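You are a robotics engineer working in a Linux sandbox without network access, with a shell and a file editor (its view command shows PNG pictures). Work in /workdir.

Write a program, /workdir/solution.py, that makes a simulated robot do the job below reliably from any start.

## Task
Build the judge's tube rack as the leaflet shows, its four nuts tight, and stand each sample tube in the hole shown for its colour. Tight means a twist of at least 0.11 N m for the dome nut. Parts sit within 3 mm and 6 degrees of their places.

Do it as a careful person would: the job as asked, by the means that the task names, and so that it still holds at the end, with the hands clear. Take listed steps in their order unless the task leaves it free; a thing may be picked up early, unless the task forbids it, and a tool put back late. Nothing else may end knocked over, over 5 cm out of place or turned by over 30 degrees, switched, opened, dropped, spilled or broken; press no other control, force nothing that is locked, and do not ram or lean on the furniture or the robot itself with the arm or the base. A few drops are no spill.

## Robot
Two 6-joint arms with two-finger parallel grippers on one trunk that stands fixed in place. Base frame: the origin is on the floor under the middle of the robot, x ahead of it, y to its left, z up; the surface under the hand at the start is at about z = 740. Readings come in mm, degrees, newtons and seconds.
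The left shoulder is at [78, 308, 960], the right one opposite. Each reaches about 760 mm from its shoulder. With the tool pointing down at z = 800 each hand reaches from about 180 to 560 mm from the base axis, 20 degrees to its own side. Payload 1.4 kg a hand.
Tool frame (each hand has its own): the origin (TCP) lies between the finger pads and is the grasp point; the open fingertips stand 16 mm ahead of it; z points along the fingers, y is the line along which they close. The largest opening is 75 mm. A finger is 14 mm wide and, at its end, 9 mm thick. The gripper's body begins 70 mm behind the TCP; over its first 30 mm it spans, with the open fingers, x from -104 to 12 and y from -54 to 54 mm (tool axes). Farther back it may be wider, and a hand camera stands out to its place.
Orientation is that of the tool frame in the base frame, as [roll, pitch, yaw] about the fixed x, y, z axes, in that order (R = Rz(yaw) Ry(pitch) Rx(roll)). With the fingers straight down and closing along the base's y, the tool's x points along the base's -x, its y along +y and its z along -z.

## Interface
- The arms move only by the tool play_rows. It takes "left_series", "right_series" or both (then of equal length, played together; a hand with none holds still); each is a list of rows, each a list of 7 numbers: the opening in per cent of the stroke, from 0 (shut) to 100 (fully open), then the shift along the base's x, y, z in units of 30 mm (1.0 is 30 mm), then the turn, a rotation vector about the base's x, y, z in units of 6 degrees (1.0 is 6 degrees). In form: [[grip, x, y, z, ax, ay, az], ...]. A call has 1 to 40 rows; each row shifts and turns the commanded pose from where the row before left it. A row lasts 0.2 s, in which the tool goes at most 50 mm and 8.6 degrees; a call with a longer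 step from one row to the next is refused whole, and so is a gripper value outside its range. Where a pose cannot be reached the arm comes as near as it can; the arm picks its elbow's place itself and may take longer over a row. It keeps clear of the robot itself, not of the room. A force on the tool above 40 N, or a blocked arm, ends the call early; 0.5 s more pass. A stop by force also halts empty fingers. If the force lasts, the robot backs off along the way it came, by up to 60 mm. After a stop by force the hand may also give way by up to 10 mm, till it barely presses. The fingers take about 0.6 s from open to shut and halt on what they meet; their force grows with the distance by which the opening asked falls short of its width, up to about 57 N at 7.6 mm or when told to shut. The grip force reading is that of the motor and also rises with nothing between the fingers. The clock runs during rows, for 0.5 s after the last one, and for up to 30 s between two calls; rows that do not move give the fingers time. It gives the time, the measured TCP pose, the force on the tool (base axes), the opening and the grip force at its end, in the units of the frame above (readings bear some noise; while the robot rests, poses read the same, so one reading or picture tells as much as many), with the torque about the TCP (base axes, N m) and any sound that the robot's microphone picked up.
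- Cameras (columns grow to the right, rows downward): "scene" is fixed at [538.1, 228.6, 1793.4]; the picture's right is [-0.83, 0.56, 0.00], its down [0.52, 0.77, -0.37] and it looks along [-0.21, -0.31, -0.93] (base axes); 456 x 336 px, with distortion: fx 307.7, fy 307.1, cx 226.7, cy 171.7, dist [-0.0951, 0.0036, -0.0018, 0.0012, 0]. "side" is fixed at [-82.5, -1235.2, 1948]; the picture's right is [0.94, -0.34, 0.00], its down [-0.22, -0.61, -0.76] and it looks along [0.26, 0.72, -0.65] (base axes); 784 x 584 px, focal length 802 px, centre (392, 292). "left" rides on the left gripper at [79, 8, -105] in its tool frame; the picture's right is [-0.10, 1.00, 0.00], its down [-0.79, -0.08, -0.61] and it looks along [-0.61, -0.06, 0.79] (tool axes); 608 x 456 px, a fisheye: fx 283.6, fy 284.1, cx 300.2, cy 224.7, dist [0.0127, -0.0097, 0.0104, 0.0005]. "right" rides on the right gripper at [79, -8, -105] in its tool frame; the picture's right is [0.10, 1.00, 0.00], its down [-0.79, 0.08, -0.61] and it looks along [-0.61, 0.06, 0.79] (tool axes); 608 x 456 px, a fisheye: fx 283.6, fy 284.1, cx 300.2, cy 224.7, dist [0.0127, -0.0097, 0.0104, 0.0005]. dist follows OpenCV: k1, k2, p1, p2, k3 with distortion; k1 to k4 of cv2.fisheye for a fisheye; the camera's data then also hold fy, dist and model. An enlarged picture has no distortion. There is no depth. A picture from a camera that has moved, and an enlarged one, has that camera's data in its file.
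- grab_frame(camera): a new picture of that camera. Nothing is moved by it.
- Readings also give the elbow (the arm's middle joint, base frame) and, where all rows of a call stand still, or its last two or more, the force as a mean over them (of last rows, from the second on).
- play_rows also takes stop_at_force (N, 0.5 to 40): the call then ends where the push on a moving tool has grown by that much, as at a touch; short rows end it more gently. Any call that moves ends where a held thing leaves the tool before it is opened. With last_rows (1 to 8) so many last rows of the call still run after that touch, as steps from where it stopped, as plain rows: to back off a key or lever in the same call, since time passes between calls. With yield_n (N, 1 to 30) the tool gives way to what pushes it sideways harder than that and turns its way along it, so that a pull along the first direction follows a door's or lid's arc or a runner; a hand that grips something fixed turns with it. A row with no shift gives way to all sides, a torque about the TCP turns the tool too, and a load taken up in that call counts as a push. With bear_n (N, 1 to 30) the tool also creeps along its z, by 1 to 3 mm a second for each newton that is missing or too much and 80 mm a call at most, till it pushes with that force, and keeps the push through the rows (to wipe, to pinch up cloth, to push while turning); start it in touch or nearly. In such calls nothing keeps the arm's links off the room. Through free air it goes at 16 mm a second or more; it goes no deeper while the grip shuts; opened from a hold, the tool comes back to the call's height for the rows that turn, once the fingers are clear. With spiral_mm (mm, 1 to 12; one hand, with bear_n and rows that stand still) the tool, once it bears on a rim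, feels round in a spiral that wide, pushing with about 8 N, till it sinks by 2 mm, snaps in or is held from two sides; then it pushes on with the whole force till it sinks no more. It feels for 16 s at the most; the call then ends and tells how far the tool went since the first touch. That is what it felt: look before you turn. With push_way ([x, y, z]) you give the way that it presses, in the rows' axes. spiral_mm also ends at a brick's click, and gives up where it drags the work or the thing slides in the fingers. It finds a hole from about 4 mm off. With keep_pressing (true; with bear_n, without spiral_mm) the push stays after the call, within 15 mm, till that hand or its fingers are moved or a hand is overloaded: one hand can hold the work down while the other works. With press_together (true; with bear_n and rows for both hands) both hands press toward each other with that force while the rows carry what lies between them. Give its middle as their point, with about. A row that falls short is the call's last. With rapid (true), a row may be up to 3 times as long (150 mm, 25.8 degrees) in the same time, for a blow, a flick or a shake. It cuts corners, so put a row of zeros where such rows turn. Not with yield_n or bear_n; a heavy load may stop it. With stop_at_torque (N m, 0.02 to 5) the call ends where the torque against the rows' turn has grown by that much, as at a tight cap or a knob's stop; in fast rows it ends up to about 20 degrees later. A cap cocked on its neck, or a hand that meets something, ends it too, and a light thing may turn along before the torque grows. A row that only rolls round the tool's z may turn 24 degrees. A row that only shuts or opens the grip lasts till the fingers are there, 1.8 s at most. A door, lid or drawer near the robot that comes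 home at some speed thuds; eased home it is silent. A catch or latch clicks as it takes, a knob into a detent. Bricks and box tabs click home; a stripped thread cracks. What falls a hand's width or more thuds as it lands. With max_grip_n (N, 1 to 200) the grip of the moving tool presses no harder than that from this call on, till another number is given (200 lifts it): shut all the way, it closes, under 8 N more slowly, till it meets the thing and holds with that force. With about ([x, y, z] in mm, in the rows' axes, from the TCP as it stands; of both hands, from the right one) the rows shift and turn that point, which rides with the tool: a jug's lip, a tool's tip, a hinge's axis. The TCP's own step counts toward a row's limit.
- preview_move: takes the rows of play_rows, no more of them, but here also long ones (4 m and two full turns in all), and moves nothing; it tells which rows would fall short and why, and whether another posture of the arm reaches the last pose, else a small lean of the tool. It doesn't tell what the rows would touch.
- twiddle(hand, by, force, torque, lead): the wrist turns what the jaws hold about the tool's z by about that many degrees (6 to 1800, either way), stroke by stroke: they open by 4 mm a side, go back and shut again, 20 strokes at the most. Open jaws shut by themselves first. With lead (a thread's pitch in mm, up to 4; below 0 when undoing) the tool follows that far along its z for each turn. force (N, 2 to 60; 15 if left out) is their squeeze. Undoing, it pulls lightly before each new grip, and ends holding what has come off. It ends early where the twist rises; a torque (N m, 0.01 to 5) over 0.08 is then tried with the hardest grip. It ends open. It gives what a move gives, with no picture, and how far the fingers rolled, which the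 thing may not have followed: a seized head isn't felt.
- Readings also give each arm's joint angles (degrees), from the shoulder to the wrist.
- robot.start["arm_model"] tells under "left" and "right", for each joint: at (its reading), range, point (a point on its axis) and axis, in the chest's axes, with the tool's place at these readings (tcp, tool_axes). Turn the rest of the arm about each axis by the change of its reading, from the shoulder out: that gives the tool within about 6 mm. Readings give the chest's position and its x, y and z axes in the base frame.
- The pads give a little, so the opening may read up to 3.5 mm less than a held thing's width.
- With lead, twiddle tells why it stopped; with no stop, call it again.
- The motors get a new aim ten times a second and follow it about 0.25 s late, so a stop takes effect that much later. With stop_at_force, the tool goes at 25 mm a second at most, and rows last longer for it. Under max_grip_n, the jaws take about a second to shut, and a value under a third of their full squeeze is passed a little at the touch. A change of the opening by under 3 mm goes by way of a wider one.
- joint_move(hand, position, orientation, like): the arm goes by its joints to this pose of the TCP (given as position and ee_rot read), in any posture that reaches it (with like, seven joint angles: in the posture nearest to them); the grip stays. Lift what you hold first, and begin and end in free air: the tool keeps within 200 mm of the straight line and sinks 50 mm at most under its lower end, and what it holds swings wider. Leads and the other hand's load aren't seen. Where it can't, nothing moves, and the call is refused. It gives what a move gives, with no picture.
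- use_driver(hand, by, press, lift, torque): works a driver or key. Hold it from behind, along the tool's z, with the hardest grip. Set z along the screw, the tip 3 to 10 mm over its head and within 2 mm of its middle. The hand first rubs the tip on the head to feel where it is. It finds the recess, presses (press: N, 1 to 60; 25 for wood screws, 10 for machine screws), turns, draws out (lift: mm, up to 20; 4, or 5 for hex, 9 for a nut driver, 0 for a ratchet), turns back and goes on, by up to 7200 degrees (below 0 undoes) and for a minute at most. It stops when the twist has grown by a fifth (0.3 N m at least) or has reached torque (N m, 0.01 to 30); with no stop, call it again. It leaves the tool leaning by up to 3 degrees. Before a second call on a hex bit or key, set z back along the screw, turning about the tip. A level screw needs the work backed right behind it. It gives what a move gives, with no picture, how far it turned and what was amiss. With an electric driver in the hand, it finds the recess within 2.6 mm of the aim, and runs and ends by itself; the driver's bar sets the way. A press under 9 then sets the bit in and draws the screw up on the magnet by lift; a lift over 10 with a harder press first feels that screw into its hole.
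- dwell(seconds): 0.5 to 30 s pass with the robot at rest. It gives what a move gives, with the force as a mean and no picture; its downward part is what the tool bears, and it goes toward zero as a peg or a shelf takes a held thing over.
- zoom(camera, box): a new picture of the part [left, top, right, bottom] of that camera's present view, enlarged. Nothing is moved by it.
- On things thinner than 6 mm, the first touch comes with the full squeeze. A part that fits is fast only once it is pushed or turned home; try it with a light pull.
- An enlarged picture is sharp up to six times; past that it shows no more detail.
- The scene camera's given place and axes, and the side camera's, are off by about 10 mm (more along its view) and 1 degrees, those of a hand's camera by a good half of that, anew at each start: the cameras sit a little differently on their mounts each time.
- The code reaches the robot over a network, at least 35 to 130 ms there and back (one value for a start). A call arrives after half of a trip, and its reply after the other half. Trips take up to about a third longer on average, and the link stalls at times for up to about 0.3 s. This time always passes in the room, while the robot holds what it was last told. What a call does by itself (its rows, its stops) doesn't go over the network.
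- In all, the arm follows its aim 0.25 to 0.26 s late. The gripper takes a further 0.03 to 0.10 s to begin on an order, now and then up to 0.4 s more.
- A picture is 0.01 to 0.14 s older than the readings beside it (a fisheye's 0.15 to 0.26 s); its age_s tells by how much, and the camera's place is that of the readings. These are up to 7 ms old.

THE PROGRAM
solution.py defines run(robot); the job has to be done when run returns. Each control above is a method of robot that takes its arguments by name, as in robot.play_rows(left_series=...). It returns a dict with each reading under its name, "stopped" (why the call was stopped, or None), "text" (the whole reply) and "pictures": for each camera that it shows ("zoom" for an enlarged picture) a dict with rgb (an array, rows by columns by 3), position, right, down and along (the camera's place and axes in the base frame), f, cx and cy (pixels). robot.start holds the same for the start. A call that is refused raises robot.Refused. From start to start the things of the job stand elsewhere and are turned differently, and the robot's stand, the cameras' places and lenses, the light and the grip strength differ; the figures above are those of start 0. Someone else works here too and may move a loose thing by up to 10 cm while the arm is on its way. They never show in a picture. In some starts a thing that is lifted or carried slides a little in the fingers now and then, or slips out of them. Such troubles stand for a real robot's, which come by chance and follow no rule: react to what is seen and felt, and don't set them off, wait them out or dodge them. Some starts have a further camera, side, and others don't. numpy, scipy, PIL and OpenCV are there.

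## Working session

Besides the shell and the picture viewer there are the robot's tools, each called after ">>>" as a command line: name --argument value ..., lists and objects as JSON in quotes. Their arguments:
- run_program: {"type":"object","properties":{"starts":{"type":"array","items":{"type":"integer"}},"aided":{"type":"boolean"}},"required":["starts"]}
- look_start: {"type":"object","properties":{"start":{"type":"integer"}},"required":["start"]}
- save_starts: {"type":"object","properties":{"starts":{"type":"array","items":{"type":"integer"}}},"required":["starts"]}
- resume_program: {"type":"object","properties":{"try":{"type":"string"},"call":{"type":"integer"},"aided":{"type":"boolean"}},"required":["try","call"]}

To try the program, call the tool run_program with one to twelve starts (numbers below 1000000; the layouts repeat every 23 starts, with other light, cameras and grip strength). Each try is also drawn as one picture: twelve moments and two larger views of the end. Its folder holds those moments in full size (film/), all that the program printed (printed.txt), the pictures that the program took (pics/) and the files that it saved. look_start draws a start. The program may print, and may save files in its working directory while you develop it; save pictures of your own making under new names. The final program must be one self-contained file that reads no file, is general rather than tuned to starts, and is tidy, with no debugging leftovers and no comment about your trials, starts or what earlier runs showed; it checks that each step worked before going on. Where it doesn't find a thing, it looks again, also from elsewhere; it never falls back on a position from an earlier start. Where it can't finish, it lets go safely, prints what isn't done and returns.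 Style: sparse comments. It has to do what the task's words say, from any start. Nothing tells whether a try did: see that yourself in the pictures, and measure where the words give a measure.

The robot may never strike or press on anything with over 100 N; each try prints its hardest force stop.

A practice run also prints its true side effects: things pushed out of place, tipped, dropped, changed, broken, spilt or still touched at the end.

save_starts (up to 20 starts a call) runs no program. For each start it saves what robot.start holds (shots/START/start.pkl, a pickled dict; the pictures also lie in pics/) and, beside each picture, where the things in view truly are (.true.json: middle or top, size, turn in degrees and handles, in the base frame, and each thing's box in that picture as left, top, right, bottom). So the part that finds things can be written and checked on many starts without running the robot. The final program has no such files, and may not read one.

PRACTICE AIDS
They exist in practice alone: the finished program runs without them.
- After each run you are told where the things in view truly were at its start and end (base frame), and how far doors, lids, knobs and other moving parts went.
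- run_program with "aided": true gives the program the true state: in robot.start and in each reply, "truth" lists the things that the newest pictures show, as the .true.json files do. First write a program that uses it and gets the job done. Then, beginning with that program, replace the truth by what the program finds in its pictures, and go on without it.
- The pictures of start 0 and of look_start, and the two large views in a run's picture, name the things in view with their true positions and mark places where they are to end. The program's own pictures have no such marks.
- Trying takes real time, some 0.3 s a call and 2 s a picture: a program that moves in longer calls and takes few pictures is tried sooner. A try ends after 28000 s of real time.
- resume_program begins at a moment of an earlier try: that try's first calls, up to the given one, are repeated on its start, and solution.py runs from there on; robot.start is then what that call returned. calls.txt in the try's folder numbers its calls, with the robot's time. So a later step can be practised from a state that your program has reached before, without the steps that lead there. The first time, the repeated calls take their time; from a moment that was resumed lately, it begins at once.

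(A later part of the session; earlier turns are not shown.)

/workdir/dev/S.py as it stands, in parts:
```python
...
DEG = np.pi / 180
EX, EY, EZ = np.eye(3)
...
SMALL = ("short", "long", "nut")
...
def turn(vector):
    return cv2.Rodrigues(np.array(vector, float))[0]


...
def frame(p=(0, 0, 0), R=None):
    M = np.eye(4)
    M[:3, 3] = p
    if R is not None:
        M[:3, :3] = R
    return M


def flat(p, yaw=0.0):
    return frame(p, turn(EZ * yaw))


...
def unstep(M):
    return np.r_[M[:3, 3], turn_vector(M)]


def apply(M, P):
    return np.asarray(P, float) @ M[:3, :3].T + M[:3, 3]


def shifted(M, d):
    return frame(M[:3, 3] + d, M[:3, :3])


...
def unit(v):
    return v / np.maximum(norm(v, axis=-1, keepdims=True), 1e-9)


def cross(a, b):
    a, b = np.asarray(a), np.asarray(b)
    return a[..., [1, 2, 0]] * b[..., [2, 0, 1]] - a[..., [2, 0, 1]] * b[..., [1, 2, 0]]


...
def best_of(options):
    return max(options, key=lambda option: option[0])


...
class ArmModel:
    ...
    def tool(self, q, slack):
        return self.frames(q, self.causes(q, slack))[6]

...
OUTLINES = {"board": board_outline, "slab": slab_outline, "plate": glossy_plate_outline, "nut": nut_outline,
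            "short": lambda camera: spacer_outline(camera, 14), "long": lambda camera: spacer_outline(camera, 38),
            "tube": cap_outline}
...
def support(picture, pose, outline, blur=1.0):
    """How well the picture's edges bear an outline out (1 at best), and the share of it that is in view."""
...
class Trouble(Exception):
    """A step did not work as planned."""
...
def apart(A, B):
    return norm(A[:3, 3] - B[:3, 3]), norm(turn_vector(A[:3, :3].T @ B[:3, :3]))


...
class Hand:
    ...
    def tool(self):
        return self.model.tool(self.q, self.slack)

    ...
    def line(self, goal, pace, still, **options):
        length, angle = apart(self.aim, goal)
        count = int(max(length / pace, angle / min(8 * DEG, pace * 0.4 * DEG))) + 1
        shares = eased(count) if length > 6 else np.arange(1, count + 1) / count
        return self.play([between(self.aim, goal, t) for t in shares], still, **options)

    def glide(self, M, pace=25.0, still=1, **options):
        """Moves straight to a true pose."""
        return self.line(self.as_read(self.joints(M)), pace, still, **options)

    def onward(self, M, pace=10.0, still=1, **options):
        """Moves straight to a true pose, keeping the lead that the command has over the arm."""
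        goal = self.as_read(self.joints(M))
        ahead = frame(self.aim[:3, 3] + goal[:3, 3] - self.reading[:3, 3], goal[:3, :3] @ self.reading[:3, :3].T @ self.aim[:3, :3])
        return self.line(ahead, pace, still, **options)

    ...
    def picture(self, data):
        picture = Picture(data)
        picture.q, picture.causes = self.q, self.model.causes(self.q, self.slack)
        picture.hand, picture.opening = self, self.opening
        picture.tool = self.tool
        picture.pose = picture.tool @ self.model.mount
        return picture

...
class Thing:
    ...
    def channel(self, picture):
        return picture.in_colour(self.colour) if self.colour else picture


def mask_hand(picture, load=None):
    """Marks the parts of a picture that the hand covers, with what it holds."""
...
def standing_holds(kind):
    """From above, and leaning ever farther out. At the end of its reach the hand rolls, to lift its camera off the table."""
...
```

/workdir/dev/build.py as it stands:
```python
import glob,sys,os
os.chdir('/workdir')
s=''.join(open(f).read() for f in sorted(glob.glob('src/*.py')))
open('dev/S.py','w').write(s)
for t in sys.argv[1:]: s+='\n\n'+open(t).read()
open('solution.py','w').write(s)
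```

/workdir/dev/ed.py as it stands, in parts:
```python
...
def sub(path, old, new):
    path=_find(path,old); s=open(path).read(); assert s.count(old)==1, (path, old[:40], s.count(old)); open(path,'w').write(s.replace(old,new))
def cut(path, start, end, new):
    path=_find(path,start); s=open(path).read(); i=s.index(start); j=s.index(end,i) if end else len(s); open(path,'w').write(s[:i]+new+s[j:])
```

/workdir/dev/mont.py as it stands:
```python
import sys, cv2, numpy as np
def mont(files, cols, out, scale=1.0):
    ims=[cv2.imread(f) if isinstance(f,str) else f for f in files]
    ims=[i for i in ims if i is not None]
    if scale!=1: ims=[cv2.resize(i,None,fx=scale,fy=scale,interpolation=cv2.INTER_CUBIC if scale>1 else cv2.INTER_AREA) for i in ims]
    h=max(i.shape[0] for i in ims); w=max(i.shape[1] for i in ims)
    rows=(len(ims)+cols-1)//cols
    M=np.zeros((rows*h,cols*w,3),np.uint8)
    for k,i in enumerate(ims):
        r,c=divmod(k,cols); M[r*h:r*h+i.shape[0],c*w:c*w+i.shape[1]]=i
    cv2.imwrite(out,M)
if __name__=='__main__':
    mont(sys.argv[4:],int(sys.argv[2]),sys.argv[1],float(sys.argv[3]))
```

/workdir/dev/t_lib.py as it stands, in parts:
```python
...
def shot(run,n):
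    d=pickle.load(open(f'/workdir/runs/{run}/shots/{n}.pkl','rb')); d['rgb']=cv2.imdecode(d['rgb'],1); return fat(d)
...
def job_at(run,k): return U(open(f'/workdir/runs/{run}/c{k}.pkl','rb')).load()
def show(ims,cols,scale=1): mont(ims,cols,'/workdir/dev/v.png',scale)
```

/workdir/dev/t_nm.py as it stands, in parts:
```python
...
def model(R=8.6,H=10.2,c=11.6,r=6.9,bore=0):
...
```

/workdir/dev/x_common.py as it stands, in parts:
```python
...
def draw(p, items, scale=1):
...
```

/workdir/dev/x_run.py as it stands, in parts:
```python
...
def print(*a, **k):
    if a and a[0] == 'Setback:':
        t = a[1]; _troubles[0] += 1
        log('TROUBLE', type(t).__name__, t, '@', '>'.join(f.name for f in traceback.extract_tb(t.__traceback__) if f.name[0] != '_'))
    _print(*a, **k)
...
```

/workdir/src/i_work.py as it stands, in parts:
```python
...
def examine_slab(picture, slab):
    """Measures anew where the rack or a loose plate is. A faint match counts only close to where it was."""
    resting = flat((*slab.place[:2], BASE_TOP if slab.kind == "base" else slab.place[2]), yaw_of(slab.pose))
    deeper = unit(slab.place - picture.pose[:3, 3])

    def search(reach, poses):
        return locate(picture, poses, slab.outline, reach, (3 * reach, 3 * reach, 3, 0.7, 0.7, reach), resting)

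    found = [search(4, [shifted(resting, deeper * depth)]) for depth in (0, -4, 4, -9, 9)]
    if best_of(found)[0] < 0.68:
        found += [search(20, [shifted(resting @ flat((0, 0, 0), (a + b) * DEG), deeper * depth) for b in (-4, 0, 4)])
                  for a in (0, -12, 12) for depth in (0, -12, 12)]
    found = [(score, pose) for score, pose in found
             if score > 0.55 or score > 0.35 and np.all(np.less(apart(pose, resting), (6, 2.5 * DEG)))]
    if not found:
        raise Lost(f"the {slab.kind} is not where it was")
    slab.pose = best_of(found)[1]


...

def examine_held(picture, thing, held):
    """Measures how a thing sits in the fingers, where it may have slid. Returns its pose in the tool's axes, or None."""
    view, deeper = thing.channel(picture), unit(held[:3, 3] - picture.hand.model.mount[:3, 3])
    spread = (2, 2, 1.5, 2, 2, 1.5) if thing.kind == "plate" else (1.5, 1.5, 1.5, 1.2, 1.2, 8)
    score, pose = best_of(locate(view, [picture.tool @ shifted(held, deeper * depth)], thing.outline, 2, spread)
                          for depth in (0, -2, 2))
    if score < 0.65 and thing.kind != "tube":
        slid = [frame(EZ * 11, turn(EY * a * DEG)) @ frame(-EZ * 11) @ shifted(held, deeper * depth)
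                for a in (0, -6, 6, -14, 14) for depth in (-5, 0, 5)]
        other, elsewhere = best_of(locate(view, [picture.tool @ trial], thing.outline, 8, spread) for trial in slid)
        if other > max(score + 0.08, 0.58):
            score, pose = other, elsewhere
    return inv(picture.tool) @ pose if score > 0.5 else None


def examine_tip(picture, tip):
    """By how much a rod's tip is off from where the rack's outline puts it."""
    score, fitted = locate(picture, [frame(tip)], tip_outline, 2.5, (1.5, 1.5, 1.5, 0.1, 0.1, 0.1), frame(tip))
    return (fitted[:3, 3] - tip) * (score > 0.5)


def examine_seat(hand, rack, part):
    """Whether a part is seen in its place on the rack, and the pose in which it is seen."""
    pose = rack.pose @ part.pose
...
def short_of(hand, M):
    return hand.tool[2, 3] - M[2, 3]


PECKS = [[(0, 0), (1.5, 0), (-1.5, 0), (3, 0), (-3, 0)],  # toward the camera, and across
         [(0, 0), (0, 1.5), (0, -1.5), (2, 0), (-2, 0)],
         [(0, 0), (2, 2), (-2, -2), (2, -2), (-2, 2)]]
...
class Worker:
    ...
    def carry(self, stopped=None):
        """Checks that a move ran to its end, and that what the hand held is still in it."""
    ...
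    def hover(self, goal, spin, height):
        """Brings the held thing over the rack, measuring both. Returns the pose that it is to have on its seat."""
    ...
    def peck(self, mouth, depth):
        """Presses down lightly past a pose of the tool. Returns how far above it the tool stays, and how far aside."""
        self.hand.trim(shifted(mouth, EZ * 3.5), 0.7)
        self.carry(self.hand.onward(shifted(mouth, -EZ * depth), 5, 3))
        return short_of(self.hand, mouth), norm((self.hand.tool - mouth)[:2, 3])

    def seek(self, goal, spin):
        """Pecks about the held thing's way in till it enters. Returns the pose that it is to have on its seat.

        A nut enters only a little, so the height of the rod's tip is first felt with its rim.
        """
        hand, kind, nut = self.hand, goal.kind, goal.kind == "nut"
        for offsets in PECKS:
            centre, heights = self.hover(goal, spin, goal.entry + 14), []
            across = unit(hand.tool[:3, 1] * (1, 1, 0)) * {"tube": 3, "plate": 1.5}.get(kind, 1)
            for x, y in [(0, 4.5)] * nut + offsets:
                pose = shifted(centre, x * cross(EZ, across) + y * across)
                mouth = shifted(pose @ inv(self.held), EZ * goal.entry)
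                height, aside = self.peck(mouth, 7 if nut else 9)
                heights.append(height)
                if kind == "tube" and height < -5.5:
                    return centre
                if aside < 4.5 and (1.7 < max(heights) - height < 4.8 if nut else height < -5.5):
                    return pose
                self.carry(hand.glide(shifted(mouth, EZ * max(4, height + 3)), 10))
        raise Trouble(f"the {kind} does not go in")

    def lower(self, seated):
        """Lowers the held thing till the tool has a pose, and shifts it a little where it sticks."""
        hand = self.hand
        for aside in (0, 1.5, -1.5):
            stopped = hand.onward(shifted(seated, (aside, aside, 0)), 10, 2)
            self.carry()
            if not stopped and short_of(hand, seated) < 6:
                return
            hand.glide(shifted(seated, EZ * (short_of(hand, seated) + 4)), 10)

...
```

```bash
cd /workdir; cat dev/x_dev.py dev/x_common.py dev/t_lib.py dev/ed.py; grep -E "fit|AIM" runs/037_start114/log.txt | sed -n 1,30p | cut -c1-220
```

```text
import sys, types, os, traceback
_mod = sys.modules.setdefault(__name__, types.ModuleType(__name__))
_out = open('log.txt', 'a'); _n = [0]; _now = [0.0]
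def log(*a):
    _flush()
    print('%5.0f' % _now[0], *a, file=_out, flush=True)
def _who(k=2):
    f = sys._getframe(k); names = []
    while f and len(names) < 2:
        if not f.f_code.co_name.startswith(('_', '<', 'locate')): names.append(f.f_code.co_name)
        f = f.f_back
    return '.'.join(names[::-1])
_locate = locate; _fits = []
def locate(picture, poses, outline, reach, spread, expected=None):
    score, pose = _locate(picture, poses, outline, reach, spread, expected)
    key = (_who(), getattr(picture, 'number', -1))
    if _fits and _fits[0][0] != key: _flush()
    _fits.append((key, score, pose, poses[0] if expected is None else expected, picture, outline))
    if len(_fits) == 1: _fits.append(None)
    best = max((f for f in _fits if f), key=lambda f: f[1])
    if best[2] is pose: _fits[1] = None; _drawn[0] = draw(picture, [(pose, outline)])
    return score, pose
_drawn = [None]
def _flush():
    if not _fits: return
    all_ = [f for f in _fits if f]; key, score, pose, ref, picture, outline = max(all_, key=lambda f: f[1]); _fits.clear(); _n[0] += 1
    log(' fit%03d' % _n[0], key[0], 'pic%d' % key[1], '%.2f' % score, (unstep(inv(ref) @ pose) / (1, 1, 1, DEG, DEG, DEG)).round(1), ' '.join('%.0f' % (100 * f[1]) for f in all_[:16]) if len(all_) > 1 else '')
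    os.makedirs('fits', exist_ok=True); cv2.imwrite('fits/%03d.jpg' % _n[0], _drawn[0])
_picture = Hand.picture
def _pic(self, data):
    p = _picture(self, data); os.makedirs('shots', exist_ok=True); p.number = len(os.listdir('shots'))
    pickle.dump(slim(p) | dict(rgb=cv2.imencode('.png', p.rgb)[1]), open('shots/%d.pkl' % p.number, 'wb')); return p
Hand.picture = _pic
_read = Hand.read
def _rd(self, reply):
    _read(self, reply); _now[0] = reply['time']
    if hasattr(self, 'aim'):
        log('  ', self.name[0], _who(3), self.tool[:3, 3].round(1), 'lag', (self.reading[:3, 3] - getattr(self, '_goal', self.aim)[:3, 3]).round(1), 'F', self.force.round(0), 'M', *reply[self.name + '_moment'], 'yaw %.0f' % (yaw_of(self.tool) / DEG), 'op', self.opening, (reply['stopped'] or '')[:70])
Hand.read = _rd
_rows = Hand.rows
def _rw(self, poses):
    self._goal = poses[-1]; return _rows(self, poses)
Hand.rows = _rw
class _P(pickle.Pickler):
    def persistent_id(self, o):
        if o is _robot[0]: return 'robot'
        if isinstance(o, type) and o.__module__ == __name__: return 'class ' + o.__name__
class _U(pickle.Unpickler):
    def persistent_load(self, k): return _robot[0] if k == 'robot' else globals()[k[6:]]
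_robot = [None]
def checkpoint(job, name):
    job.calibration.sightings = []
    for h in job.hands:
        h.reply = {k: v for k, v in h.reply.items() if k != 'pictures'}
        if h.lens is not None: h.lens.rgb = None; h.lens.cache = {}
    _P(open(f'{name}.pkl', 'wb')).dump(job); log('CHECKPOINT', name, 'time', _now[0], 'cpu %.0f' % time.process_time())
def restore(robot, path):
    _robot[0] = robot; return _U(open(path, 'rb')).load()
def from_survey(robot, cls, n):
    _robot[0] = robot; job = cls(robot); hands, _ = load_state(f'/workdir/runs/019_start{n}/state.pkl', robot)
    for h, g in zip(job.hands, hands): h.__dict__.update({k: v for k, v in g.__dict__.items() if k in ('slack', 'grip', 'reading', 'q', 'aim', 'opening')}); h.parked = True
    pics = [fat(d, job.hands) for d in pickle.load(open(f'/workdir/runs/019_start{n}/log.pkl', 'rb'))]
    for h in job.hands: h.lens = copy.copy(next(p for p in pics if p.hand is h))
    job.surveys = 1; job.take_in(pics); return job
START = int(os.getcwd().split('start')[-1].split('_')[0]) if 'start' in os.getcwd() else 0
import pickle, time
np.set_printoptions(precision=2, suppress=True, linewidth=160)
def truths(r, name):
    t = r['truth']; out = {}
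    for v in (t.values() if isinstance(t, dict) else [t]):
        for o in (v['things'] if isinstance(v, dict) else v):
            if name in o['name']: out[tuple(o['centre'])] = o
    return list(out.values())
def save_state(name, hands, **more):
    pickle.dump(dict(hands=[{k: v for k, v in h.__dict__.items() if k not in ('robot', 'model')} | {'scaled': h.model.scaled} for h in hands], **more), open(name, 'wb'))
def load_state(name, robot):
    d = pickle.load(open(name, 'rb')); hands = [Hand(robot, n) for n in ('left', 'right')]
    for h, s in zip(hands, d['hands']):
        s = dict(s); h.model.set(s.pop('scaled')); h.__dict__.update(s)
    return hands, d
def slim(p):
    return dict(rgb=p.rgb, focal=p.focal, centre=p.centre, lens=p.lens, pose=p.pose, q=p.q, causes=p.causes, hand=p.hand.name, opening=p.opening, tool=p.tool)
def fat(d, hands=None):
    data = dict(rgb=d['rgb'], f=d['focal'][0], fy=d['focal'][1], cx=d['centre'][0], cy=d['centre'][1], position=d['pose'][:3, 3], right=d['pose'][:3, 0], down=d['pose'][:3, 1], along=d['pose'][:3, 2])
    if d['lens'] is not None: data.update(model='fisheye', dist=d['lens'][:4][::-1])
    p = Picture(data); p.q, p.causes, p.opening, p.tool = d['q'], d['causes'], d['opening'], d['tool']
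    if hands:
        p.hand = hands[d['hand'] == 'right']; p.tool = p.hand.model.frames(p.q, p.causes)[6]; p.pose = p.tool @ p.hand.model.mount
    return p
def draw(p, items, scale=1):
    im = cv2.resize(p.rgb[:, :, ::-1], None, fx=scale, fy=scale, interpolation=cv2.INTER_CUBIC)
    for pose, outline in items:
        rows = seen_from(p, pose, outline)
        if not len(rows): continue
        uv, _ = lay_over(p, pose, rows)
        for u, ok in zip(uv, p.shows(uv)):
            cv2.circle(im, np.int32(np.clip((u + .5) * scale - .5, -999, 9999) * 16), 12, (0, 0, 255) if ok else (255, 200, 0), -1, cv2.LINE_AA, 4)
    return im
LOG = []
def note(tag, p):
    LOG.append(slim(p) | dict(tag=tag)); pickle.dump(LOG, open('log.pkl', 'wb')); return p
def say(tag, h):
    r = h.reply; n = h.name
    print(tag, 't%.0f' % r['time'], h.tool[:3, 3].round(1), 'F', h.force, 'M', r[n + '_moment'], 'op', h.opening, r[n + '_grip_force'], r['stopped'] or '')
def refit(h, pose, outline, tag='fit', spread=(8, 8, 3, .7, .7, 3), window=5):
    h.play([], 1); f = mask_hand(note(tag, h.look()))
    new, info = fit(f, pose, outline, spread, window)
    print(tag, unstep(inv(pose) @ new) / (1, 1, 1, DEG, DEG, DEG), np.round(support(f, new, outline), 2)); return new, f
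def basic_relief(st):
    r = Relief()
    for k, M in st['marks']:
        r.block(apply(M, SLAB[:, :3]), M[2, 3])
        if k == 'base':
            for c in RODS: r.post(apply(M, c), 3, 819)
    r.block(grid((270, 410), (-265, -100)), 860); r.block(grid((730, 1000), (-60, 390)), 1050)
    return r
import sys; sys.path.insert(0,'/workdir/dev')
exec(open('/workdir/dev/S.py').read()); exec(open('/workdir/dev/x_common.py').read())
from mont import mont
def shot(run,n):
    d=pickle.load(open(f'/workdir/runs/{run}/shots/{n}.pkl','rb')); d['rgb']=cv2.imdecode(d['rgb'],1); return fat(d)
class U(pickle.Unpickler):
    def persistent_load(s,k): return None if k=='robot' else globals()[k[6:]]
def job_at(run,k): return U(open(f'/workdir/runs/{run}/c{k}.pkl','rb')).load()
def show(ims,cols,scale=1): mont(ims,cols,'/workdir/dev/v.png',scale)
import glob
def _find(path, text):
    hits=[p for p in sorted(glob.glob('/workdir/src/*.py')) if text in open(p).read()]
    if '/workdir/src/'+path in hits: return '/workdir/src/'+path
    assert len(hits)==1, (path, text[:60], hits); return hits[0]
def sub(path, old, new):
    path=_find(path,old); s=open(path).read(); assert s.count(old)==1, (path, old[:40], s.count(old)); open(path,'w').write(s.replace(old,new))
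def cut(path, start, end, new):
    path=_find(path,start); s=open(path).read(); i=s.index(start); j=s.index(end,i) if end else len(s); open(path,'w').write(s[:i]+new+s[j:])
  181  fit001 examine_slab.search pic28 0.86 [ 0.6  0.9 -2.5 -0.1  0.3  0.6] 86 86 86 78 66
  184  fit002 reach_for.examine_again pic29 0.89 [-0.8  0.6 -1.3  0.2 -0.1  0.2] 
  205  fit003 examine_slab.search pic30 0.86 [11.  -2.8 -2.1  0.1  0.2  5.4] 44 56 43 61 40 69 86 66 28 32 22 67 75 44
  220  fit004 examine_part.search_part pic31 0.83 [-0.1  0.5 -0.5 -0.   0.   0. ] 83 31 45 40 42
  224  fit005 reach_for.examine_again pic32 0.85 [ 0.4 -1.1 -0.4 -0.1  0.1  0. ] 
  234  fit006 examine_slab.search pic33 0.89 [-0.4  0.9 -1.1  0.1  0.1 -0. ] 89 89 89 75 89
  234  fit007 examine_held.best_of pic34 0.80 [-0.2  0.2  0.2  0.1 -0.7  0. ] 80 79 80
  234  fit008 hover.examine_tip pic34 0.85 [-0.1  0.4  1.2  0.   0.   0. ] 
  234 AIM short lacking -1.3 slid 0.2 along 1.7 rayz -0.72 [ 0.6  0.7 -1. ]
  248  fit009 thread_on.examine_seat pic35 0.72 [-0.3 -0.7 -0.3 -0.  -0.1  0. ] 
  268  fit010 examine_part.search_part pic36 0.83 [-0.3  0.4 -0.5 -0.  -0.  -0. ] 83 60 57 58 56
  271  fit011 reach_for.examine_again pic37 0.92 [ 0.7  0.1 -0.4 -0.   0.1 -0. ] 
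  290  fit012 examine_slab.search pic38 0.85 [-2.   1.5  0.2 -0.  -0.2  0. ] 85 85 85 85 85
  290  fit013 examine_held.best_of pic39 0.76 [ 1.   0.3 -0.9  0.4 -0.5 -0. ] 76 76 76
  290  fit014 hover.examine_tip pic39 0.58 [ 0.7  0.5 -1.  -0.   0.   0. ] 
  290 AIM short lacking 1.6 slid 0.7 along -0.9 rayz -0.95 [0.1 0.4 1.3]
  304  fit015 thread_on.examine_seat pic40 0.72 [-0.5  0.4 -0.2 -0.2 -0.1 -0. ] 
  316  fit016 examine_part.search_part pic41 0.81 [ 1.   0.2 -0.7 -0.   0.   0. ] 81 26 38 39 33
  320  fit017 reach_for.examine_again pic42 0.81 [-1.3  0.   0.1 -0.   0.1 -0. ] 
  331  fit018 examine_slab.search pic43 0.79 [ 2.3 -1.6 -3.1  0.7 -0.  -0.1] 79 75 79 78 79
  331  fit019 examine_held.best_of pic44 0.68 [-0.3 -2.5  0.9  0.2  0.6  0. ] 59 59 60 65 59 58 51 53 56 68 60 61 38 44 45 67
  334  fit020 hover.examine_tip pic44 0.83 [ 1.6  0.6  0.2  0.  -0.  -0. ] 
  336  fit021 examine_slab.search pic45 0.76 [-0.  -1.2 -3.9  0.4  0.1 -0.2] 76 76 76 76 76
  336  fit022 examine_held.best_of pic46 0.69 [ 0.5 -0.1 -0.2  0.5  0.1 -0. ] 50 69 65
  336  fit023 hover.examine_tip pic46 0.64 [ 1.4  0.4  1.5  0.  -0.  -0. ] 
  336 AIM short lacking 5.2 slid 2.8 along -7.8 rayz -0.27 [0. 0. 0.]
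  349  fit024 thread_on.examine_seat pic47 0.22 [ 2.3 -2.8  0.5 -0.4 -0.1  0. ] 
  354  fit025 examine_slab.search pic48 0.86 [-1.1  0.8 -2.4 -0.3 -0.4  0.2] 86 86 86 86 86
  354  fit026 confirm.examine_seat pic49 0.40 [-0.1 -0.5 -0.2  0.   0.  -0. ] 22 40
  487  fit027 examine_part.search_part pic78 0.69 [-0.1  0.2 -0.1 -0.   0.   2.6] 38 24 48 47 39 69 67 52 44 50 49 45 44 42
```

```bash
cd /workdir; cat > /tmp/e1.py <<'EOF'
from ed import *
cut('i_work.py','def examine_held(','def examine_tip(','''def examine_held(picture, thing, held):
    """Measures how a thing sits in the fingers, along which it may have slid. Returns its pose in the tool's axes, or None."""
    view, deeper = thing.channel(picture), unit(held[:3, 3] - picture.hand.model.mount[:3, 3])
    spread = (2, 2, 1.5, 2, 2, 1.5) if thing.kind == "plate" else (1.5, 1.5, 1.5, 1.2, 1.2, 8)
    pinched = apply(inv(held), EZ * 11)

    def search(pitch, shifts, reach):
        pitched = frame(EZ * 11, turn(EY * pitch * DEG)) @ frame(-EZ * 11) @ held
        score, pose = locate(view, [picture.tool @ shifted(pitched, shift) for shift in shifts], thing.outline, reach, spread)
        pose = inv(picture.tool) @ pose
        return score * (thing.kind not in SMALL or abs(apply(pose, pinched)[1]) < 1.5), pose

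    score, pose = best_of(search(0, [deeper * depth], 2) for depth in (0, -2, 2))
    if score < 0.65 and thing.kind != "tube":
        along = [cross(EY, deeper) * shift for shift in np.arange(-7.5, 8, 1.5)]
        other, elsewhere = best_of(search(pitch, along + deeper * depth, 0.7 if thing.kind in SMALL else 3)
                                   for pitch in range(-30, 31, 6) for depth in (-5, 0, 5))
        if other > max(score + 0.08, 0.6):
            score, pose = other, elsewhere
    return pose if score > 0.5 else None


''')
EOF
cp src/i_work.py /tmp/i_work_037.py; PYTHONPATH=dev python3 /tmp/e1.py; python3 dev/build.py; cat > dev/t_h2.py <<'EOF'
from t_lib import *
import re,glob
class H: pass
ims=[]
_loc=locate
for run in sorted(glob.glob('/workdir/runs/037_*')):
    run=run.split('/')[-1]; k=0; plan=None; job=None
    for l in open(f'/workdir/runs/{run}/log.txt'):
        m=re.search(r'STEP (\d+)',l)
        if m: k=int(m.group(1))
        m=re.search(r'PLAN (\w+) +(\w*) *(lying)? *\[.*\] (\w+) lean (\d+)',l)
        if m: plan=m.groups(); first=True
        m=re.search(r'examine_held\S* pic(\d+) ([\d.]+)',l)
        if m and plan and plan[0] in SMALL and not plan[2] and plan[1]!='lying' and first:
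            first=False
            if job is None: job=job_at(run,k)
            p=mask_hand(shot(run,int(m.group(1)))); p.hand=job.hands[plan[3]=='right']
            res=[]
            for hold in standing_holds(plan[0]):
                if abs(abs(np.degrees(np.arcsin(-hold.tool[2,0])))-int(plan[4]))<1 and not hold.rough:
                    rec=[]
                    def locate(*a):
                        r=_loc(*a); rec.append(r[0]); return r
                    t0=time.time(); held=inv(hold.tool); r=examine_held(p,Thing(plan[0],np.eye(4)),held); dt=time.time()-t0
                    if r is None: print(run[9:],m.group(1),plan[0],plan[4],m.group(2),'NONE %.1f'%dt); ims.append(cv2.resize(draw(p,[(p.tool@held,OUTLINES[plan[0]])]),(330,330))); break
                    d=unstep(r@inv(held)); pin=apply(r,apply(inv(held),EZ*11))-EZ*11
                    sc=support(p,p.tool@r,OUTLINES[plan[0]],1.5)[0]
                    if len(rec)>3 or abs(pin[1])>1.0 or abs(sc-float(m.group(2)))>0.06:
                        print(run[9:],m.group(1),plan[0],plan[4],m.group(2),'%.2f'%sc,pin.round(1),'pitch %.0f'%(d[4]/DEG),len(rec),'%.1fs'%dt)
                        ims.append(cv2.resize(draw(p,[(p.tool@r,OUTLINES[plan[0]])]),(330,330)))
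                    break
show(ims[:24],6)
EOF
cd dev; python3 t_h2.py
```

```text
103 36 short 12 0.54 0.79 [-1.6  0.5  0.2] pitch -1 0 2.4s
103 51 short 25 0.55 0.81 [-2.5  0.9 -2.1] pitch 5 0 2.3s
107 72 long 0 0.82 0.70 [-3.5  0.3  0.9] pitch -1 0 0.1s
109 37 short 25 0.56 0.92 [-3.7  0.  -0.2] pitch -1 0 2.2s
114 44 short 36 0.68 0.82 [-2.8  0.3 -0.3] pitch -0 0 0.1s
99 197 nut 0 0.50 0.69 [-6.6  0.7  3.6] pitch -30 0 2.2s
```

View /workdir/dev/v.png

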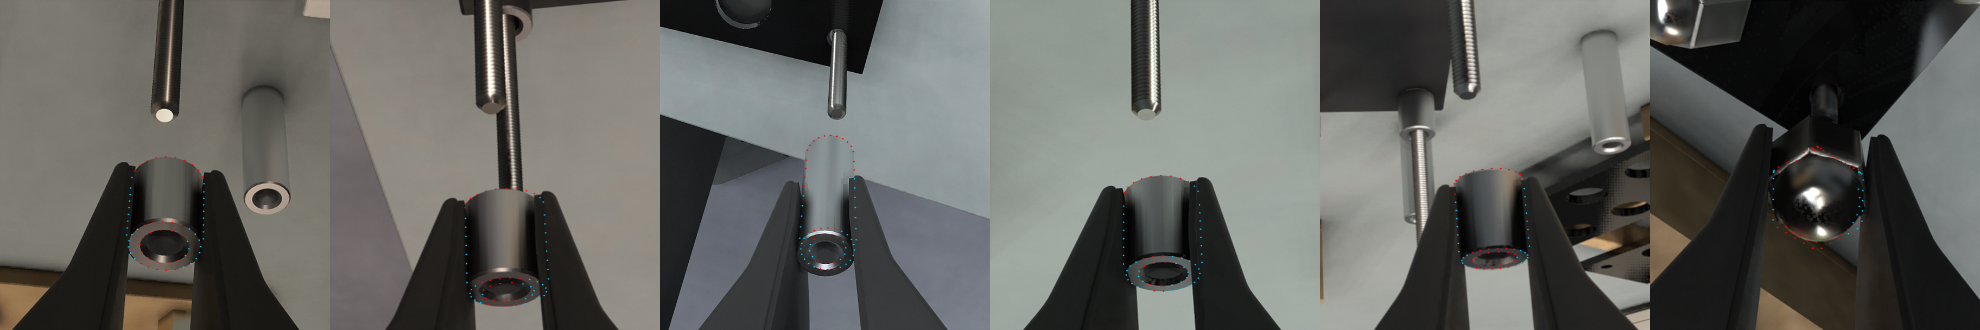

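```bash
cd /workdir; grep -n -B12 -A3 "pic197" runs/037_start99/log.txt | cut -c1-200 | head -40; grep -A3 "pic113" runs/037_start97/log.txt | cut -c1-200;  grep -E "examine_held" runs/037_start97/log.txt | cut -c1-150 | tail -8
```

```text
1001- 1818    r onward.line [326.9 -34.5 778. ] lag [-1.1 -0.9 -0.3] F [-2. -1.  0.] M -0.02 -0.01 0.02 yaw -126 op 32.8 
1002- 1819    r onward.line [328.4 -32.7 779.1] lag [0.  0.  0.1] F [-4. -2.  0.] M 0.0 -0.02 -0.01 yaw -127 op 32.8 
1003- 1820    r onward.line [327.3 -33.6 777.9] lag [-0.5 -0.3 -0.9] F [-2. -3. -0.] M 0.03 -0.05 0.03 yaw -127 op 32.8 
1004- 1822    r onward.line [328.2 -33.5 757.4] lag [ 0.1 -0.4 -0.4] F [ 0. -1.  2.] M -0.04 0.02 0.0 yaw -127 op 32.8 
1005- 1823    r onward.line [327.4 -33.3 756. ] lag [-0.3 -0.4 -1.5] F [0. 0. 1.] M 0.02 0.04 0.0 yaw -127 op 32.8 
1006- 1825    r pick.fingers [327.8 -33.9 755.5] lag [-0.  -0.7 -1.7] F [ 0. -0.  2.] M 0.03 0.01 0.0 yaw -127 op 16.2 
1007- 1826    r glide.line [327.7 -36.  772.4] lag [-0.2 -2.  -3.2] F [ 1.  2. -2.] M 0.01 -0.04 -0.01 yaw -126 op 16.2 
1008- 1832    r go.travel [ 324.  -292.7  858. ] lag [-0.5  0.1 -0.5] F [-3. -1. -0.] M 0.02 0.0 -0.01 yaw -117 op 16.2 
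1009- 1833    r glide.line [ 325.1 -292.8  847.8] lag [ 0.7 -0.1 -0.8] F [-0.  0.  2.] M 0.0 0.07 -0.04 yaw -117 op 16.2 
1010- 1834    r onward.line [ 324.7 -293.2  848.3] lag [ 0.6 -0.5 -0.9] F [-2.  1. -1.] M -0.01 -0.01 -0.02 yaw -118 op 16.2 
1011- 1835    r seek.hover [ 324.9 -293.2  848.2] lag [ 0.7 -0.5 -0.9] F [-2. -1. -1.] M 0.03 -0.02 -0.03 yaw -118 op 16.2 
1012- 1835  fit130 examine_slab.search pic196 0.88 [ 0.7 -0.8  0.3  0.7 -0.1  0.3] 88 88 77 52 65
1013: 1835  fit131 examine_held.best_of pic197 0.50 [-1.5 -1.6 -1.2 -0.  -0.1  3.8] 45 41 39 34 43 38 40 37 39 43 47 45 37 32 42 37
1014- 1835 TROUBLE Trouble the nut does not sit well in the fingers @ work>advance>add>move>thread_on>seek>hover>measure_held
1015- 1838    r glide.line [ 325.  -293.9  866.9] lag [ 0.1 -0.6 -1.3] F [-0.  0. -2.] M -0.02 -0.03 -0.03 yaw -117 op 16.2 
1016- 1843    r go.travel [325.3 -33.1 777.8] lag [ 0.4 -2.9  0.7] F [ 0. -0.  1.] M -0.04 0.03 0.01 yaw -139 op 16.2 
 1342  fit101 examine_held.best_of pic113 0.50 [ 3.9  2.6  2.6 -0.1  0.4 -0.3] 29 40 26 25 41 27 22 41 50 33 39 37 42 45 47 28
 1342 TROUBLE Trouble the nut does not sit well in the fingers @ work>advance>add>move>thread_on>seek>hover>measure_held
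 1345    r glide.line [ 414.7 -147.6  871.2] lag [ 0.3 -0.3 -1.4] F [-0.  1. -2.] M -0.01 -0.03 -0.01 yaw -127 op 14.3 
 1349    r go.travel [356.7  29.9 780.2] lag [ 0.5 -1.   0. ] F [-3. -3.  1.] M 0.02 -0.01 -0.02 yaw -130 op 14.3 
  563  fit056 examine_held.best_of pic74 0.96 [ 0.9  0.4  1.4  0.1 -0.7 -0. ] 96 96 96
  639  fit065 examine_held.best_of pic82 0.88 [ 0.1  0.3  2.1 -0.  -0.2 -0. ] 87 87 88
  688  fit072 examine_held.best_of pic87 0.94 [ 0.1  1.4 -0.5 -0.1  0.   0.3] 94 94 94
  736  fit077 examine_held.best_of pic92 0.90 [-0.   0.3  0.1 -0.4  0.5  0.4] 90 90 90
  993  fit086 examine_held.best_of pic100 0.96 [-0.6  0.2  0.2 -1.   0.6 -0.2] 94 96 95
 1298  fit098 examine_held.best_of pic111 0.87 [-1.6  0.2 -2.2 -0.4  0.3 -0.1] 87 74 87
 1342  fit101 examine_held.best_of pic113 0.50 [ 3.9  2.6  2.6 -0.1  0.4 -0.3] 29 40 26 25 41 27 22 41 50 33 39 37 42 45 47 28
 1381  fit106 examine_held.best_of pic118 0.74 [-1.2  0.1  2.9  0.1 -0.4 -0.2] 74 74 74
```

```bash
cd /workdir; cat > /tmp/e2.py <<'EOF'
from ed import *
sub('i_work.py','''        pitched = frame(EZ * 11, turn(EY * pitch * DEG)) @ frame(-EZ * 11) @ held
        score, pose = locate(view, [picture.tool @ shifted(pitched, shift) for shift in shifts], thing.outline, reach, spread)
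''','''        trials = [picture.tool @ frame(EZ * 11 + shift, turn(EY * pitch * DEG)) @ frame(-EZ * 11) @ held @ flat((0, 0, 0), a * DEG)
                  for shift in shifts for a in (0, 30)[:1 + (thing.kind == "nut")]]
        score, pose = locate(view, trials, thing.outline, reach, spread)
''')
sub('i_work.py','if score < 0.65 and thing.kind != "tube":','if score < (0.72 if thing.kind in SMALL else 0.65) and thing.kind != "tube":')
# far slab solutions
sub('i_work.py','''    slab.pose = best_of(found)[1]
''','''    slab.pose = best_of((score - 0.1 * (apart(pose, resting)[0] > 8), pose) for score, pose in found)[1]
''')
# nut pecks
cut('i_work.py','    def seek(self','    def lower(self','''    def bottoms_out(self):
        """Whether the held thing stays up when it is pressed harder."""
        hand, aim, before = self.hand, self.hand.aim, self.hand.tool
        self.carry(hand.onward(shifted(before, -5 * EZ), 5, 3))
        sunk = -short_of(hand, before)
        self.carry(hand.line(aim, 5, 1))
        return sunk < 1.8

    def seek(self, goal, spin):
        """Pecks about the held thing's way in till it enters. Returns the pose that it is to have on its seat.

        A nut enters only a little, so the height of the rod's tip is first felt with its rim.
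        """
        hand, kind, nut = self.hand, goal.kind, goal.kind == "nut"
        for side, offsets in zip((1, -1, 1), PECKS):
            centre, heights = self.hover(goal, spin, goal.entry + 14), []
            across = unit(hand.tool[:3, 1] * (1, 1, 0)) * {"tube": 3, "plate": 1.5}.get(kind, 1)
            for x, y in [(0, 4.5 * side)] + offsets + [(0, 0)] if nut else offsets:
                pose = shifted(centre, x * cross(EZ, across) + y * across)
                mouth = shifted(pose @ inv(self.held), EZ * goal.entry)
                height, aside = self.peck(mouth, 7 if nut else 9)
                heights.append(height)
                if kind == "tube" and height < -5.5:
                    return centre
                if aside < 4.5 and (1.7 < max(heights) - height < 4.8 and self.bottoms_out() if nut else height < -5.5):
                    return pose
                self.carry(hand.glide(shifted(mouth, EZ * max(4, height + 3)), 10))
        raise Trouble(f"the {kind} does not go in")

''')
EOF
PYTHONPATH=dev python3 /tmp/e2.py; python3 dev/build.py; cd dev; python3 t_h2.py; cd ..; grep -B6 -A6 "TROUBLE.*nut is not" runs/037_start99/log.txt | cut -c1-170 | head -60
```

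```text
103 36 short 12 0.54 0.79 [-1.6  0.5  0.2] pitch -1 0 1.7s
103 51 short 25 0.55 0.81 [-2.5  0.9 -2.1] pitch 5 0 1.7s
109 37 short 25 0.56 0.92 [-3.7  0.  -0.2] pitch -1 0 1.7s
114 44 short 36 0.68 0.82 [-2.8  0.3 -0.3] pitch -0 0 0.1s
99 197 nut 0 0.50 0.63 [ 0.1  0.4 -1.6] pitch 0 0 3.5s
 1036 CHECKPOINT c22 time 1035.7 cpu 200
 1036 STEP 22 calls 610 parts 11 wall 1964
 1042    r go.travel [ 294.2 -314.   860.7] lag [-1.7  1.6 -0.3] F [ 2. -1. -0.] M -0.01 0.02 0.03 yaw -94 op 23.6 
 1043    r advance.screw_down [ 295.4 -313.3  862.2] lag [-1.7  1.6 -0.3] F [ 1.  0. -0.] M -0.02 -0.01 -0.03 yaw -94 op 23.6 
 1043  fit088 examine_slab.search pic104 0.93 [-3.1 -1.5  0.7 -0.2 -0.1  0.4] 93 93 93 59 56
 1043  fit089 screw_down.examine_seat pic105 0.21 [ 0.9  1.6  0.1 -0.2 -0.6 40.8] 
 1043 TROUBLE Trouble a nut is not seen on its rod @ work>advance>screw_down
 1046    r glide.line [ 295.1 -311.8  881. ] lag [-0.3  1.4 -1.1] F [ 0. -0. -1.] M 0.0 -0.01 0.01 yaw -94 op 23.6 
 1046 CHECKPOINT c23 time 1045.7 cpu 202
 1046 STEP 23 calls 616 parts 11 wall 1985
 1050    r go.travel [ 291.5 -313.1  904.3] lag [-1.3  1.1  0.3] F [-1.  0. -1.] M 0.02 -0.01 0.05 yaw -180 op 50.1 
 1051    r confirm.view [ 291.7 -312.4  905.1] lag [-1.3  1.1  0.3] F [-1.  1. -2.] M 0.01 -0.03 0.04 yaw -180 op 50.1 
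 1051  fit090 examine_slab.search pic106 0.85 [-1.5 -1.8 -0.1 -0.1 -0.1  0.2] 85 85 85 85 74
 1051  fit091 confirm.examine_seat pic107 0.21 [ 2.6  0.6  4.5 -0.2  0.1 -2.3] 
 1051 TROUBLE Lost a nut is not in its place @ work>advance>confirm
 1054    r glide.line [ 290.6 -310.   924.5] lag [-1.   2.4 -0.6] F [ 1. -0. -0.] M 0.04 -0.02 0.01 yaw -180 op 50.1 
 1054 CHECKPOINT c24 time 1053.5 cpu 203
 1054 STEP 24 calls 622 parts 10 wall 2004
 1055    l survey.swing [269.4 469.7 990.5] lag [-0.6 -0.3  0.5] F [ 1. -1. -0.] M -0.01 0.0 -0.03 yaw -150 op 75.1 
 1056    r glide.line [ 291.  -308.3  933. ] lag [ 0.5  1.9 -0.7] F [ 0.  0. -1.] M 0.02 -0.02 0.03 yaw -180 op 50.1 
 1060    r go.travel [ 271.3 -469.2  989.9] lag [ 1.3  0.8 -0.2] F [-2.  2. -2.] M -0.01 -0.03 0.0 yaw 150 op 50.1 
```

```bash
cd /workdir; cat src/f_find.py
```

```text
# ---------------------------------------------------------------- finding things

CELL = 1.5
MAP_SHAPE = round(np.ptp(MAP_X) / CELL), round(np.ptp(MAP_Y) / CELL)
HUES = {"red": 0, "yellow": 50, "green": 112, "blue": 222}


def mosaic(pictures, plane):
    """The median of the pictures on a plane, with the table at a grey of 150, and how many show each spot."""
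    layers, count = np.empty((len(pictures), *MAP_SHAPE, 3), np.uint8), np.zeros(MAP_SHAPE, int)
    for layer, picture in zip(layers, pictures):
        view, shown = overhead(picture, plane, CELL)
        layer[:] = cv2.multiply(view, (*150 / table_colour(picture), 0))
        layer[~shown] = 255
        count += shown
    layers.sort(0, kind="stable")
    return np.take_along_axis(layers, np.maximum(count - 1, 0)[None, ..., None] // 2, 0)[0] * (count > 0)[..., None], count


def map_values(view, points):
    return sample(view, ((np.asarray(points)[None, :, :2] - (MAP_X[0], MAP_Y[0])) / CELL - 0.5)[..., ::-1])[0]


def peaks(score, least, distance):
    """Yields the places of a map's peaks, the highest first."""
    score = score.copy()
    while score.max() > least:
        i, j = np.unravel_index(score.argmax(), score.shape)
        yield on_map((i, j), CELL), score[i, j]
        cv2.circle(score, (int(j), int(i)), round(distance / CELL), float(least), -1)


def find_board(view):
    for pose, length, width in rectangles(cork_coloured(view), CELL, BOARD_TOP):
        if abs(length - 200) < 25 and abs(width - 150) < 25:
            return Thing("board", flat(pose[:3, 3], wrap(yaw_of(pose) + 90 * DEG, np.pi)), "cork")
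    return None


def find_slabs(view, allowed):
    """The base, known by its white label, and the plates."""
    dark = np.clip((110 - view.max(2).astype(np.float32)) / 50, 0, 1) * allowed
    offsets = grid(*[np.arange(-60, 61) * CELL] * 2, (0,))
    scores, angles, slabs = np.zeros(MAP_SHAPE, np.float32), np.zeros(MAP_SHAPE), []
    for angle in np.arange(0, 180, 5) * DEG:
        x, y, _ = abs(offsets @ turn(EZ * angle)).T
        inside, around = (x < 72) & (y < 27), (x < 88) & (y < 43) & ((x > 78) | (y > 33))
        score = cv2.filter2D(dark, -1, np.float32(inside / inside.sum() - around / around.sum()).reshape(121, 121))
        angles[score > scores] = angle
        scores = np.maximum(score, scores)
    for place, _ in itertools.islice(peaks(scores, 0.6, 62), 3):
        pose = flat((*place, BASE_TOP), angles[tuple(np.int32(np.round((place - on_map((0, 0), CELL)) / CELL)))])
        label = grid(np.arange(-26, 27, 2), np.arange(-41, -31), (0,))
        whites = [np.percentile(map_values(view, apply(pose, label * s)).min(1), 60) for s in (1, -1)]
        slabs.append((max(whites), pose @ flat((0, 0, 0), np.pi * np.argmax(whites))))
    return [Thing("base", pose) if white > 165 else Thing("plate", shifted(pose, EZ * (PLATE_TOP - BASE_TOP)))
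            for white, pose in slabs]


def colour_maps(view):
    """For each cap colour, how surely each pixel has it."""
    hue, saturation, value = np.moveaxis(cv2.cvtColor(view.astype(np.float32), cv2.COLOR_RGB2HSV), 2, 0)
    strong = np.clip((saturation - 0.28) / 0.17, 0, 1) * (value > 45)
    return {name: strong * (abs(wrap(hue - HUES[name], 360)) < (10 if name == "yellow" else 15 if name == "red" else 35))
            for name in HUES}


def colour_scores(view):
    return {colour: cv2.GaussianBlur(likeness, (0, 0), 3.5 / CELL) - cv2.GaussianBlur(likeness, (0, 0), 14 / CELL)
            for colour, likeness in colour_maps(view).items()}


def find_leaflet(view):
    """The middle of the leaflet's foot, with x pointing away from the robot."""
    red, green, blue = cv2.split(cv2.blur(view.astype(np.float32), (3, 3)))
    cream = np.clip((red - (green + blue) / 2 - 2) / 5, 0, 1) * (red < 1.25 * blue) * (green > 115)
    offsets = grid(np.arange(-45, 46) * CELL, np.arange(-145, 146) * CELL, (0,))
    best = (0.25, None)
    for angle in np.arange(-16, 17, 2) * DEG:
        x, y, _ = (offsets @ turn(EZ * angle)).T
        kernel = np.sign(x) * (abs(x) < 15) * (abs(y) < 212)
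        score = cv2.filter2D(cream, -1, np.float32(kernel / np.sum(kernel > 0)).reshape(91, 291), borderType=cv2.BORDER_CONSTANT)
        score[:round(340 / CELL)] = 0
        for place, strength in itertools.islice(peaks(score, best[0], 1), 1):
            best = (strength, flat((*place, TABLE), angle))
    return best[1]


def read_map(pictures, leaflet):
    """The colour that the leaflet shows for each hole, or None."""
    plane = leaflet @ frame(R=turn(-EY * 66 * DEG)) @ frame((-200, 0, 0))
    scores = colour_scores(mosaic(pictures, plane)[0])
    dots = grid(np.arange(230, 285, 2), np.arange(-170, -60, 2), (0,))[:, None] + HOLES[:, [1, 0, 2]] * (1, -1, 0)
    values = np.array([map_values(score, dots.reshape(-1, 3)).reshape(-1, 6) for score in scores.values()])
    values = values[:, values.max(0).sum(1).argmax()]
    return [list(scores)[k] for k in values.argmax(0)] if values.max(0).min() > 0.25 else None


def best_views(pictures, point, count, size=14):
    around = point + grid((-size, size), (-size, size), (0, 2 * size))
    showing = [p for p in pictures if p.shows(p.project(around)).all()]
    return sorted(showing, key=lambda p: norm(p.pose[:3, 3] - point))[:count]


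def vote(pictures, pose, outline, reach):
    """Shifts an outline over the ground to where the pictures together bear it out best. Returns how well, and there."""
    if not pictures:
        return 0.0, pose
    shifts, total = grid(*[np.arange(-reach, reach + 0.1, 1.25)] * 2, (0,)), []
    for picture in pictures:
        rows = seen_from(picture, pose, outline)
        uv, normals = lay_over(picture, pose, rows)
        middle = apply(pose, rows[:, :3].mean(0))
        moved = uv + (picture.project(middle + shifts) - picture.project(middle))[:, None]
        blur = 0.8 if picture.lens is not None else max(1, round(0.4 * picture.scale(middle)))
        scores = agreement(picture.slopes(blur), moved, normals, rows[:, 9]).mean(1)
        total.append((scores + cv2.dilate(scores.reshape(round(len(shifts) ** 0.5), -1), np.ones((3, 3))).ravel()) / 2)
    total = np.sort(total, 0)[len(total) // 4:].mean(0)
    return total.max(), shifted(pose, shifts[total.argmax()])


def find_tubes(pictures, leaflet):
    """Upright tubes, in their block or on the table, the surest first."""
    tubes, found = [], []
    for z in (TABLE + 6, TABLE):
        view, count = mosaic(pictures, level(z + 110))
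        for colour, score in colour_scores(view).items():
            for place, _ in peaks(score * (count > 1), 0.4, 20):
                tube = Thing("tube", frame((*place, z)), colour)
                views = [tube.channel(p) for p in best_views(pictures, tube.place + EZ * 95, 6)]
                if views and apply(inv(leaflet), tube.place)[0] < 0:
                    tube.score, tube.pose = vote(views, tube.pose, tube.outline, 4)
                    tubes.append(tube)
    for tube in sorted(tubes, key=lambda tube: -tube.score):
        if all(norm(tube.place - other.place) > 19 for other in found):
            found.append(tube)
    return found


def resting_poses(kind, lying):
    """The ways in which a small part can rest on the ground at the origin."""
    if not lying:
        return [flat((0, 0, 0), a * DEG) for a in (range(0, 60, 15) if kind == "nut" else (0,))]
    length, radius = SIZES[kind]
    side = frame((-length / 2, 0, radius), turn(EY * 90 * DEG) @ turn(EZ * 30 * DEG * (kind == "nut")))
    return [flat((0, 0, 0), a * DEG) @ side for a in range(0, 180 if kind in ("short", "long") else 360, 4 if kind == "long" else 9)]


def guesses(pictures, place):
    """For each kind of small part, how well an upright one would explain the pictures of a place, and in which pose."""
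    return {kind: best_of(vote(pictures, shifted(pose, place), OUTLINES[kind], 5) for pose in resting_poses(kind, False))
            for kind in SMALL}


def dark_spots(view, allowed):
    grey = cv2.GaussianBlur(view.mean(2, dtype=np.float32), (0, 0), 1.0)
    around = cv2.morphologyEx(grey, cv2.MORPH_CLOSE, cv2.getStructuringElement(cv2.MORPH_ELLIPSE, (17, 17)))
    return list(itertools.islice(peaks(cv2.GaussianBlur((around - grey) * allowed, (0, 0), 2.2), 7, 13), 60))


def region(points):
    cells = (np.asarray(points)[:, :2] - (MAP_X[0], MAP_Y[0])) / CELL - 0.5
    return cv2.fillConvexPoly(np.zeros(MAP_SHAPE, np.uint8), cv2.convexHull(np.int32(np.round(cells[:, ::-1]))), 1) > 0


def corners(pose, x, y):
    return apply(pose, grid((-x, x), (-y, y), (0,)))


def table_top(view):
    """Where the map shows the table's top."""
    plain = (abs(view.mean(2) - 156) < 27) & (np.ptp(view, axis=2) < 50)
    plain = cv2.morphologyEx(np.uint8(plain), cv2.MORPH_OPEN, np.ones((9, 9)))
    contour = max(cv2.findContours(plain, cv2.RETR_EXTERNAL, cv2.CHAIN_APPROX_SIMPLE)[0], key=cv2.contourArea)
    return region(on_map(contour[:, 0, ::-1], CELL))


def best_guess(guessed):
    """The kind that some guesses point to. A short spacer's outline also fits the foot of the other parts."""
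    if guessed["long"][0] > max(0.44, guessed["short"][0] - 0.12):
        return "long"
    return "nut" if guessed["nut"][0] > guessed["short"][0] - 0.035 else "short"


def covered(pictures, covers):
    """Copies of the pictures in which things, given by their corners, are marked as hiding the ground."""
    pictures = [copy.copy(picture) for picture in pictures]
    for picture, points in itertools.product(pictures, covers):
        if apply(inv(picture.pose), points)[:, 2].max() > 0:
            picture.hide(points)
    return pictures


def find_parts(pictures, z, bare, black=False):
    """What may be spacers and nuts on a ground at a height, where it is bare."""
    view, count = mosaic(pictures, level(z + 1))
    view[count == 0] = 130
    parts = []
    for spot, strength in dark_spots(255 - view if black else view, bare & (count > 0)):
        place = np.r_[spot, z]
        views = best_views(pictures, place, 7, 4)
        if not views or any(norm(part.place - place) < 17 and part.score > 0.6 for part in parts):
            continue
        if vote(views[:4], frame(place), OUTLINES["short"], 5)[0] + strength / 200 > 0.45:
            guessed = guesses(views, place)
            part = Thing(best_guess(guessed), guessed[best_guess(guessed)][1])
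            part.score = guessed[part.kind][0] + min(strength, 45) / 150 - 0.2 / len(views) - 0.25 * black
            parts.append(part)
    return parts
```

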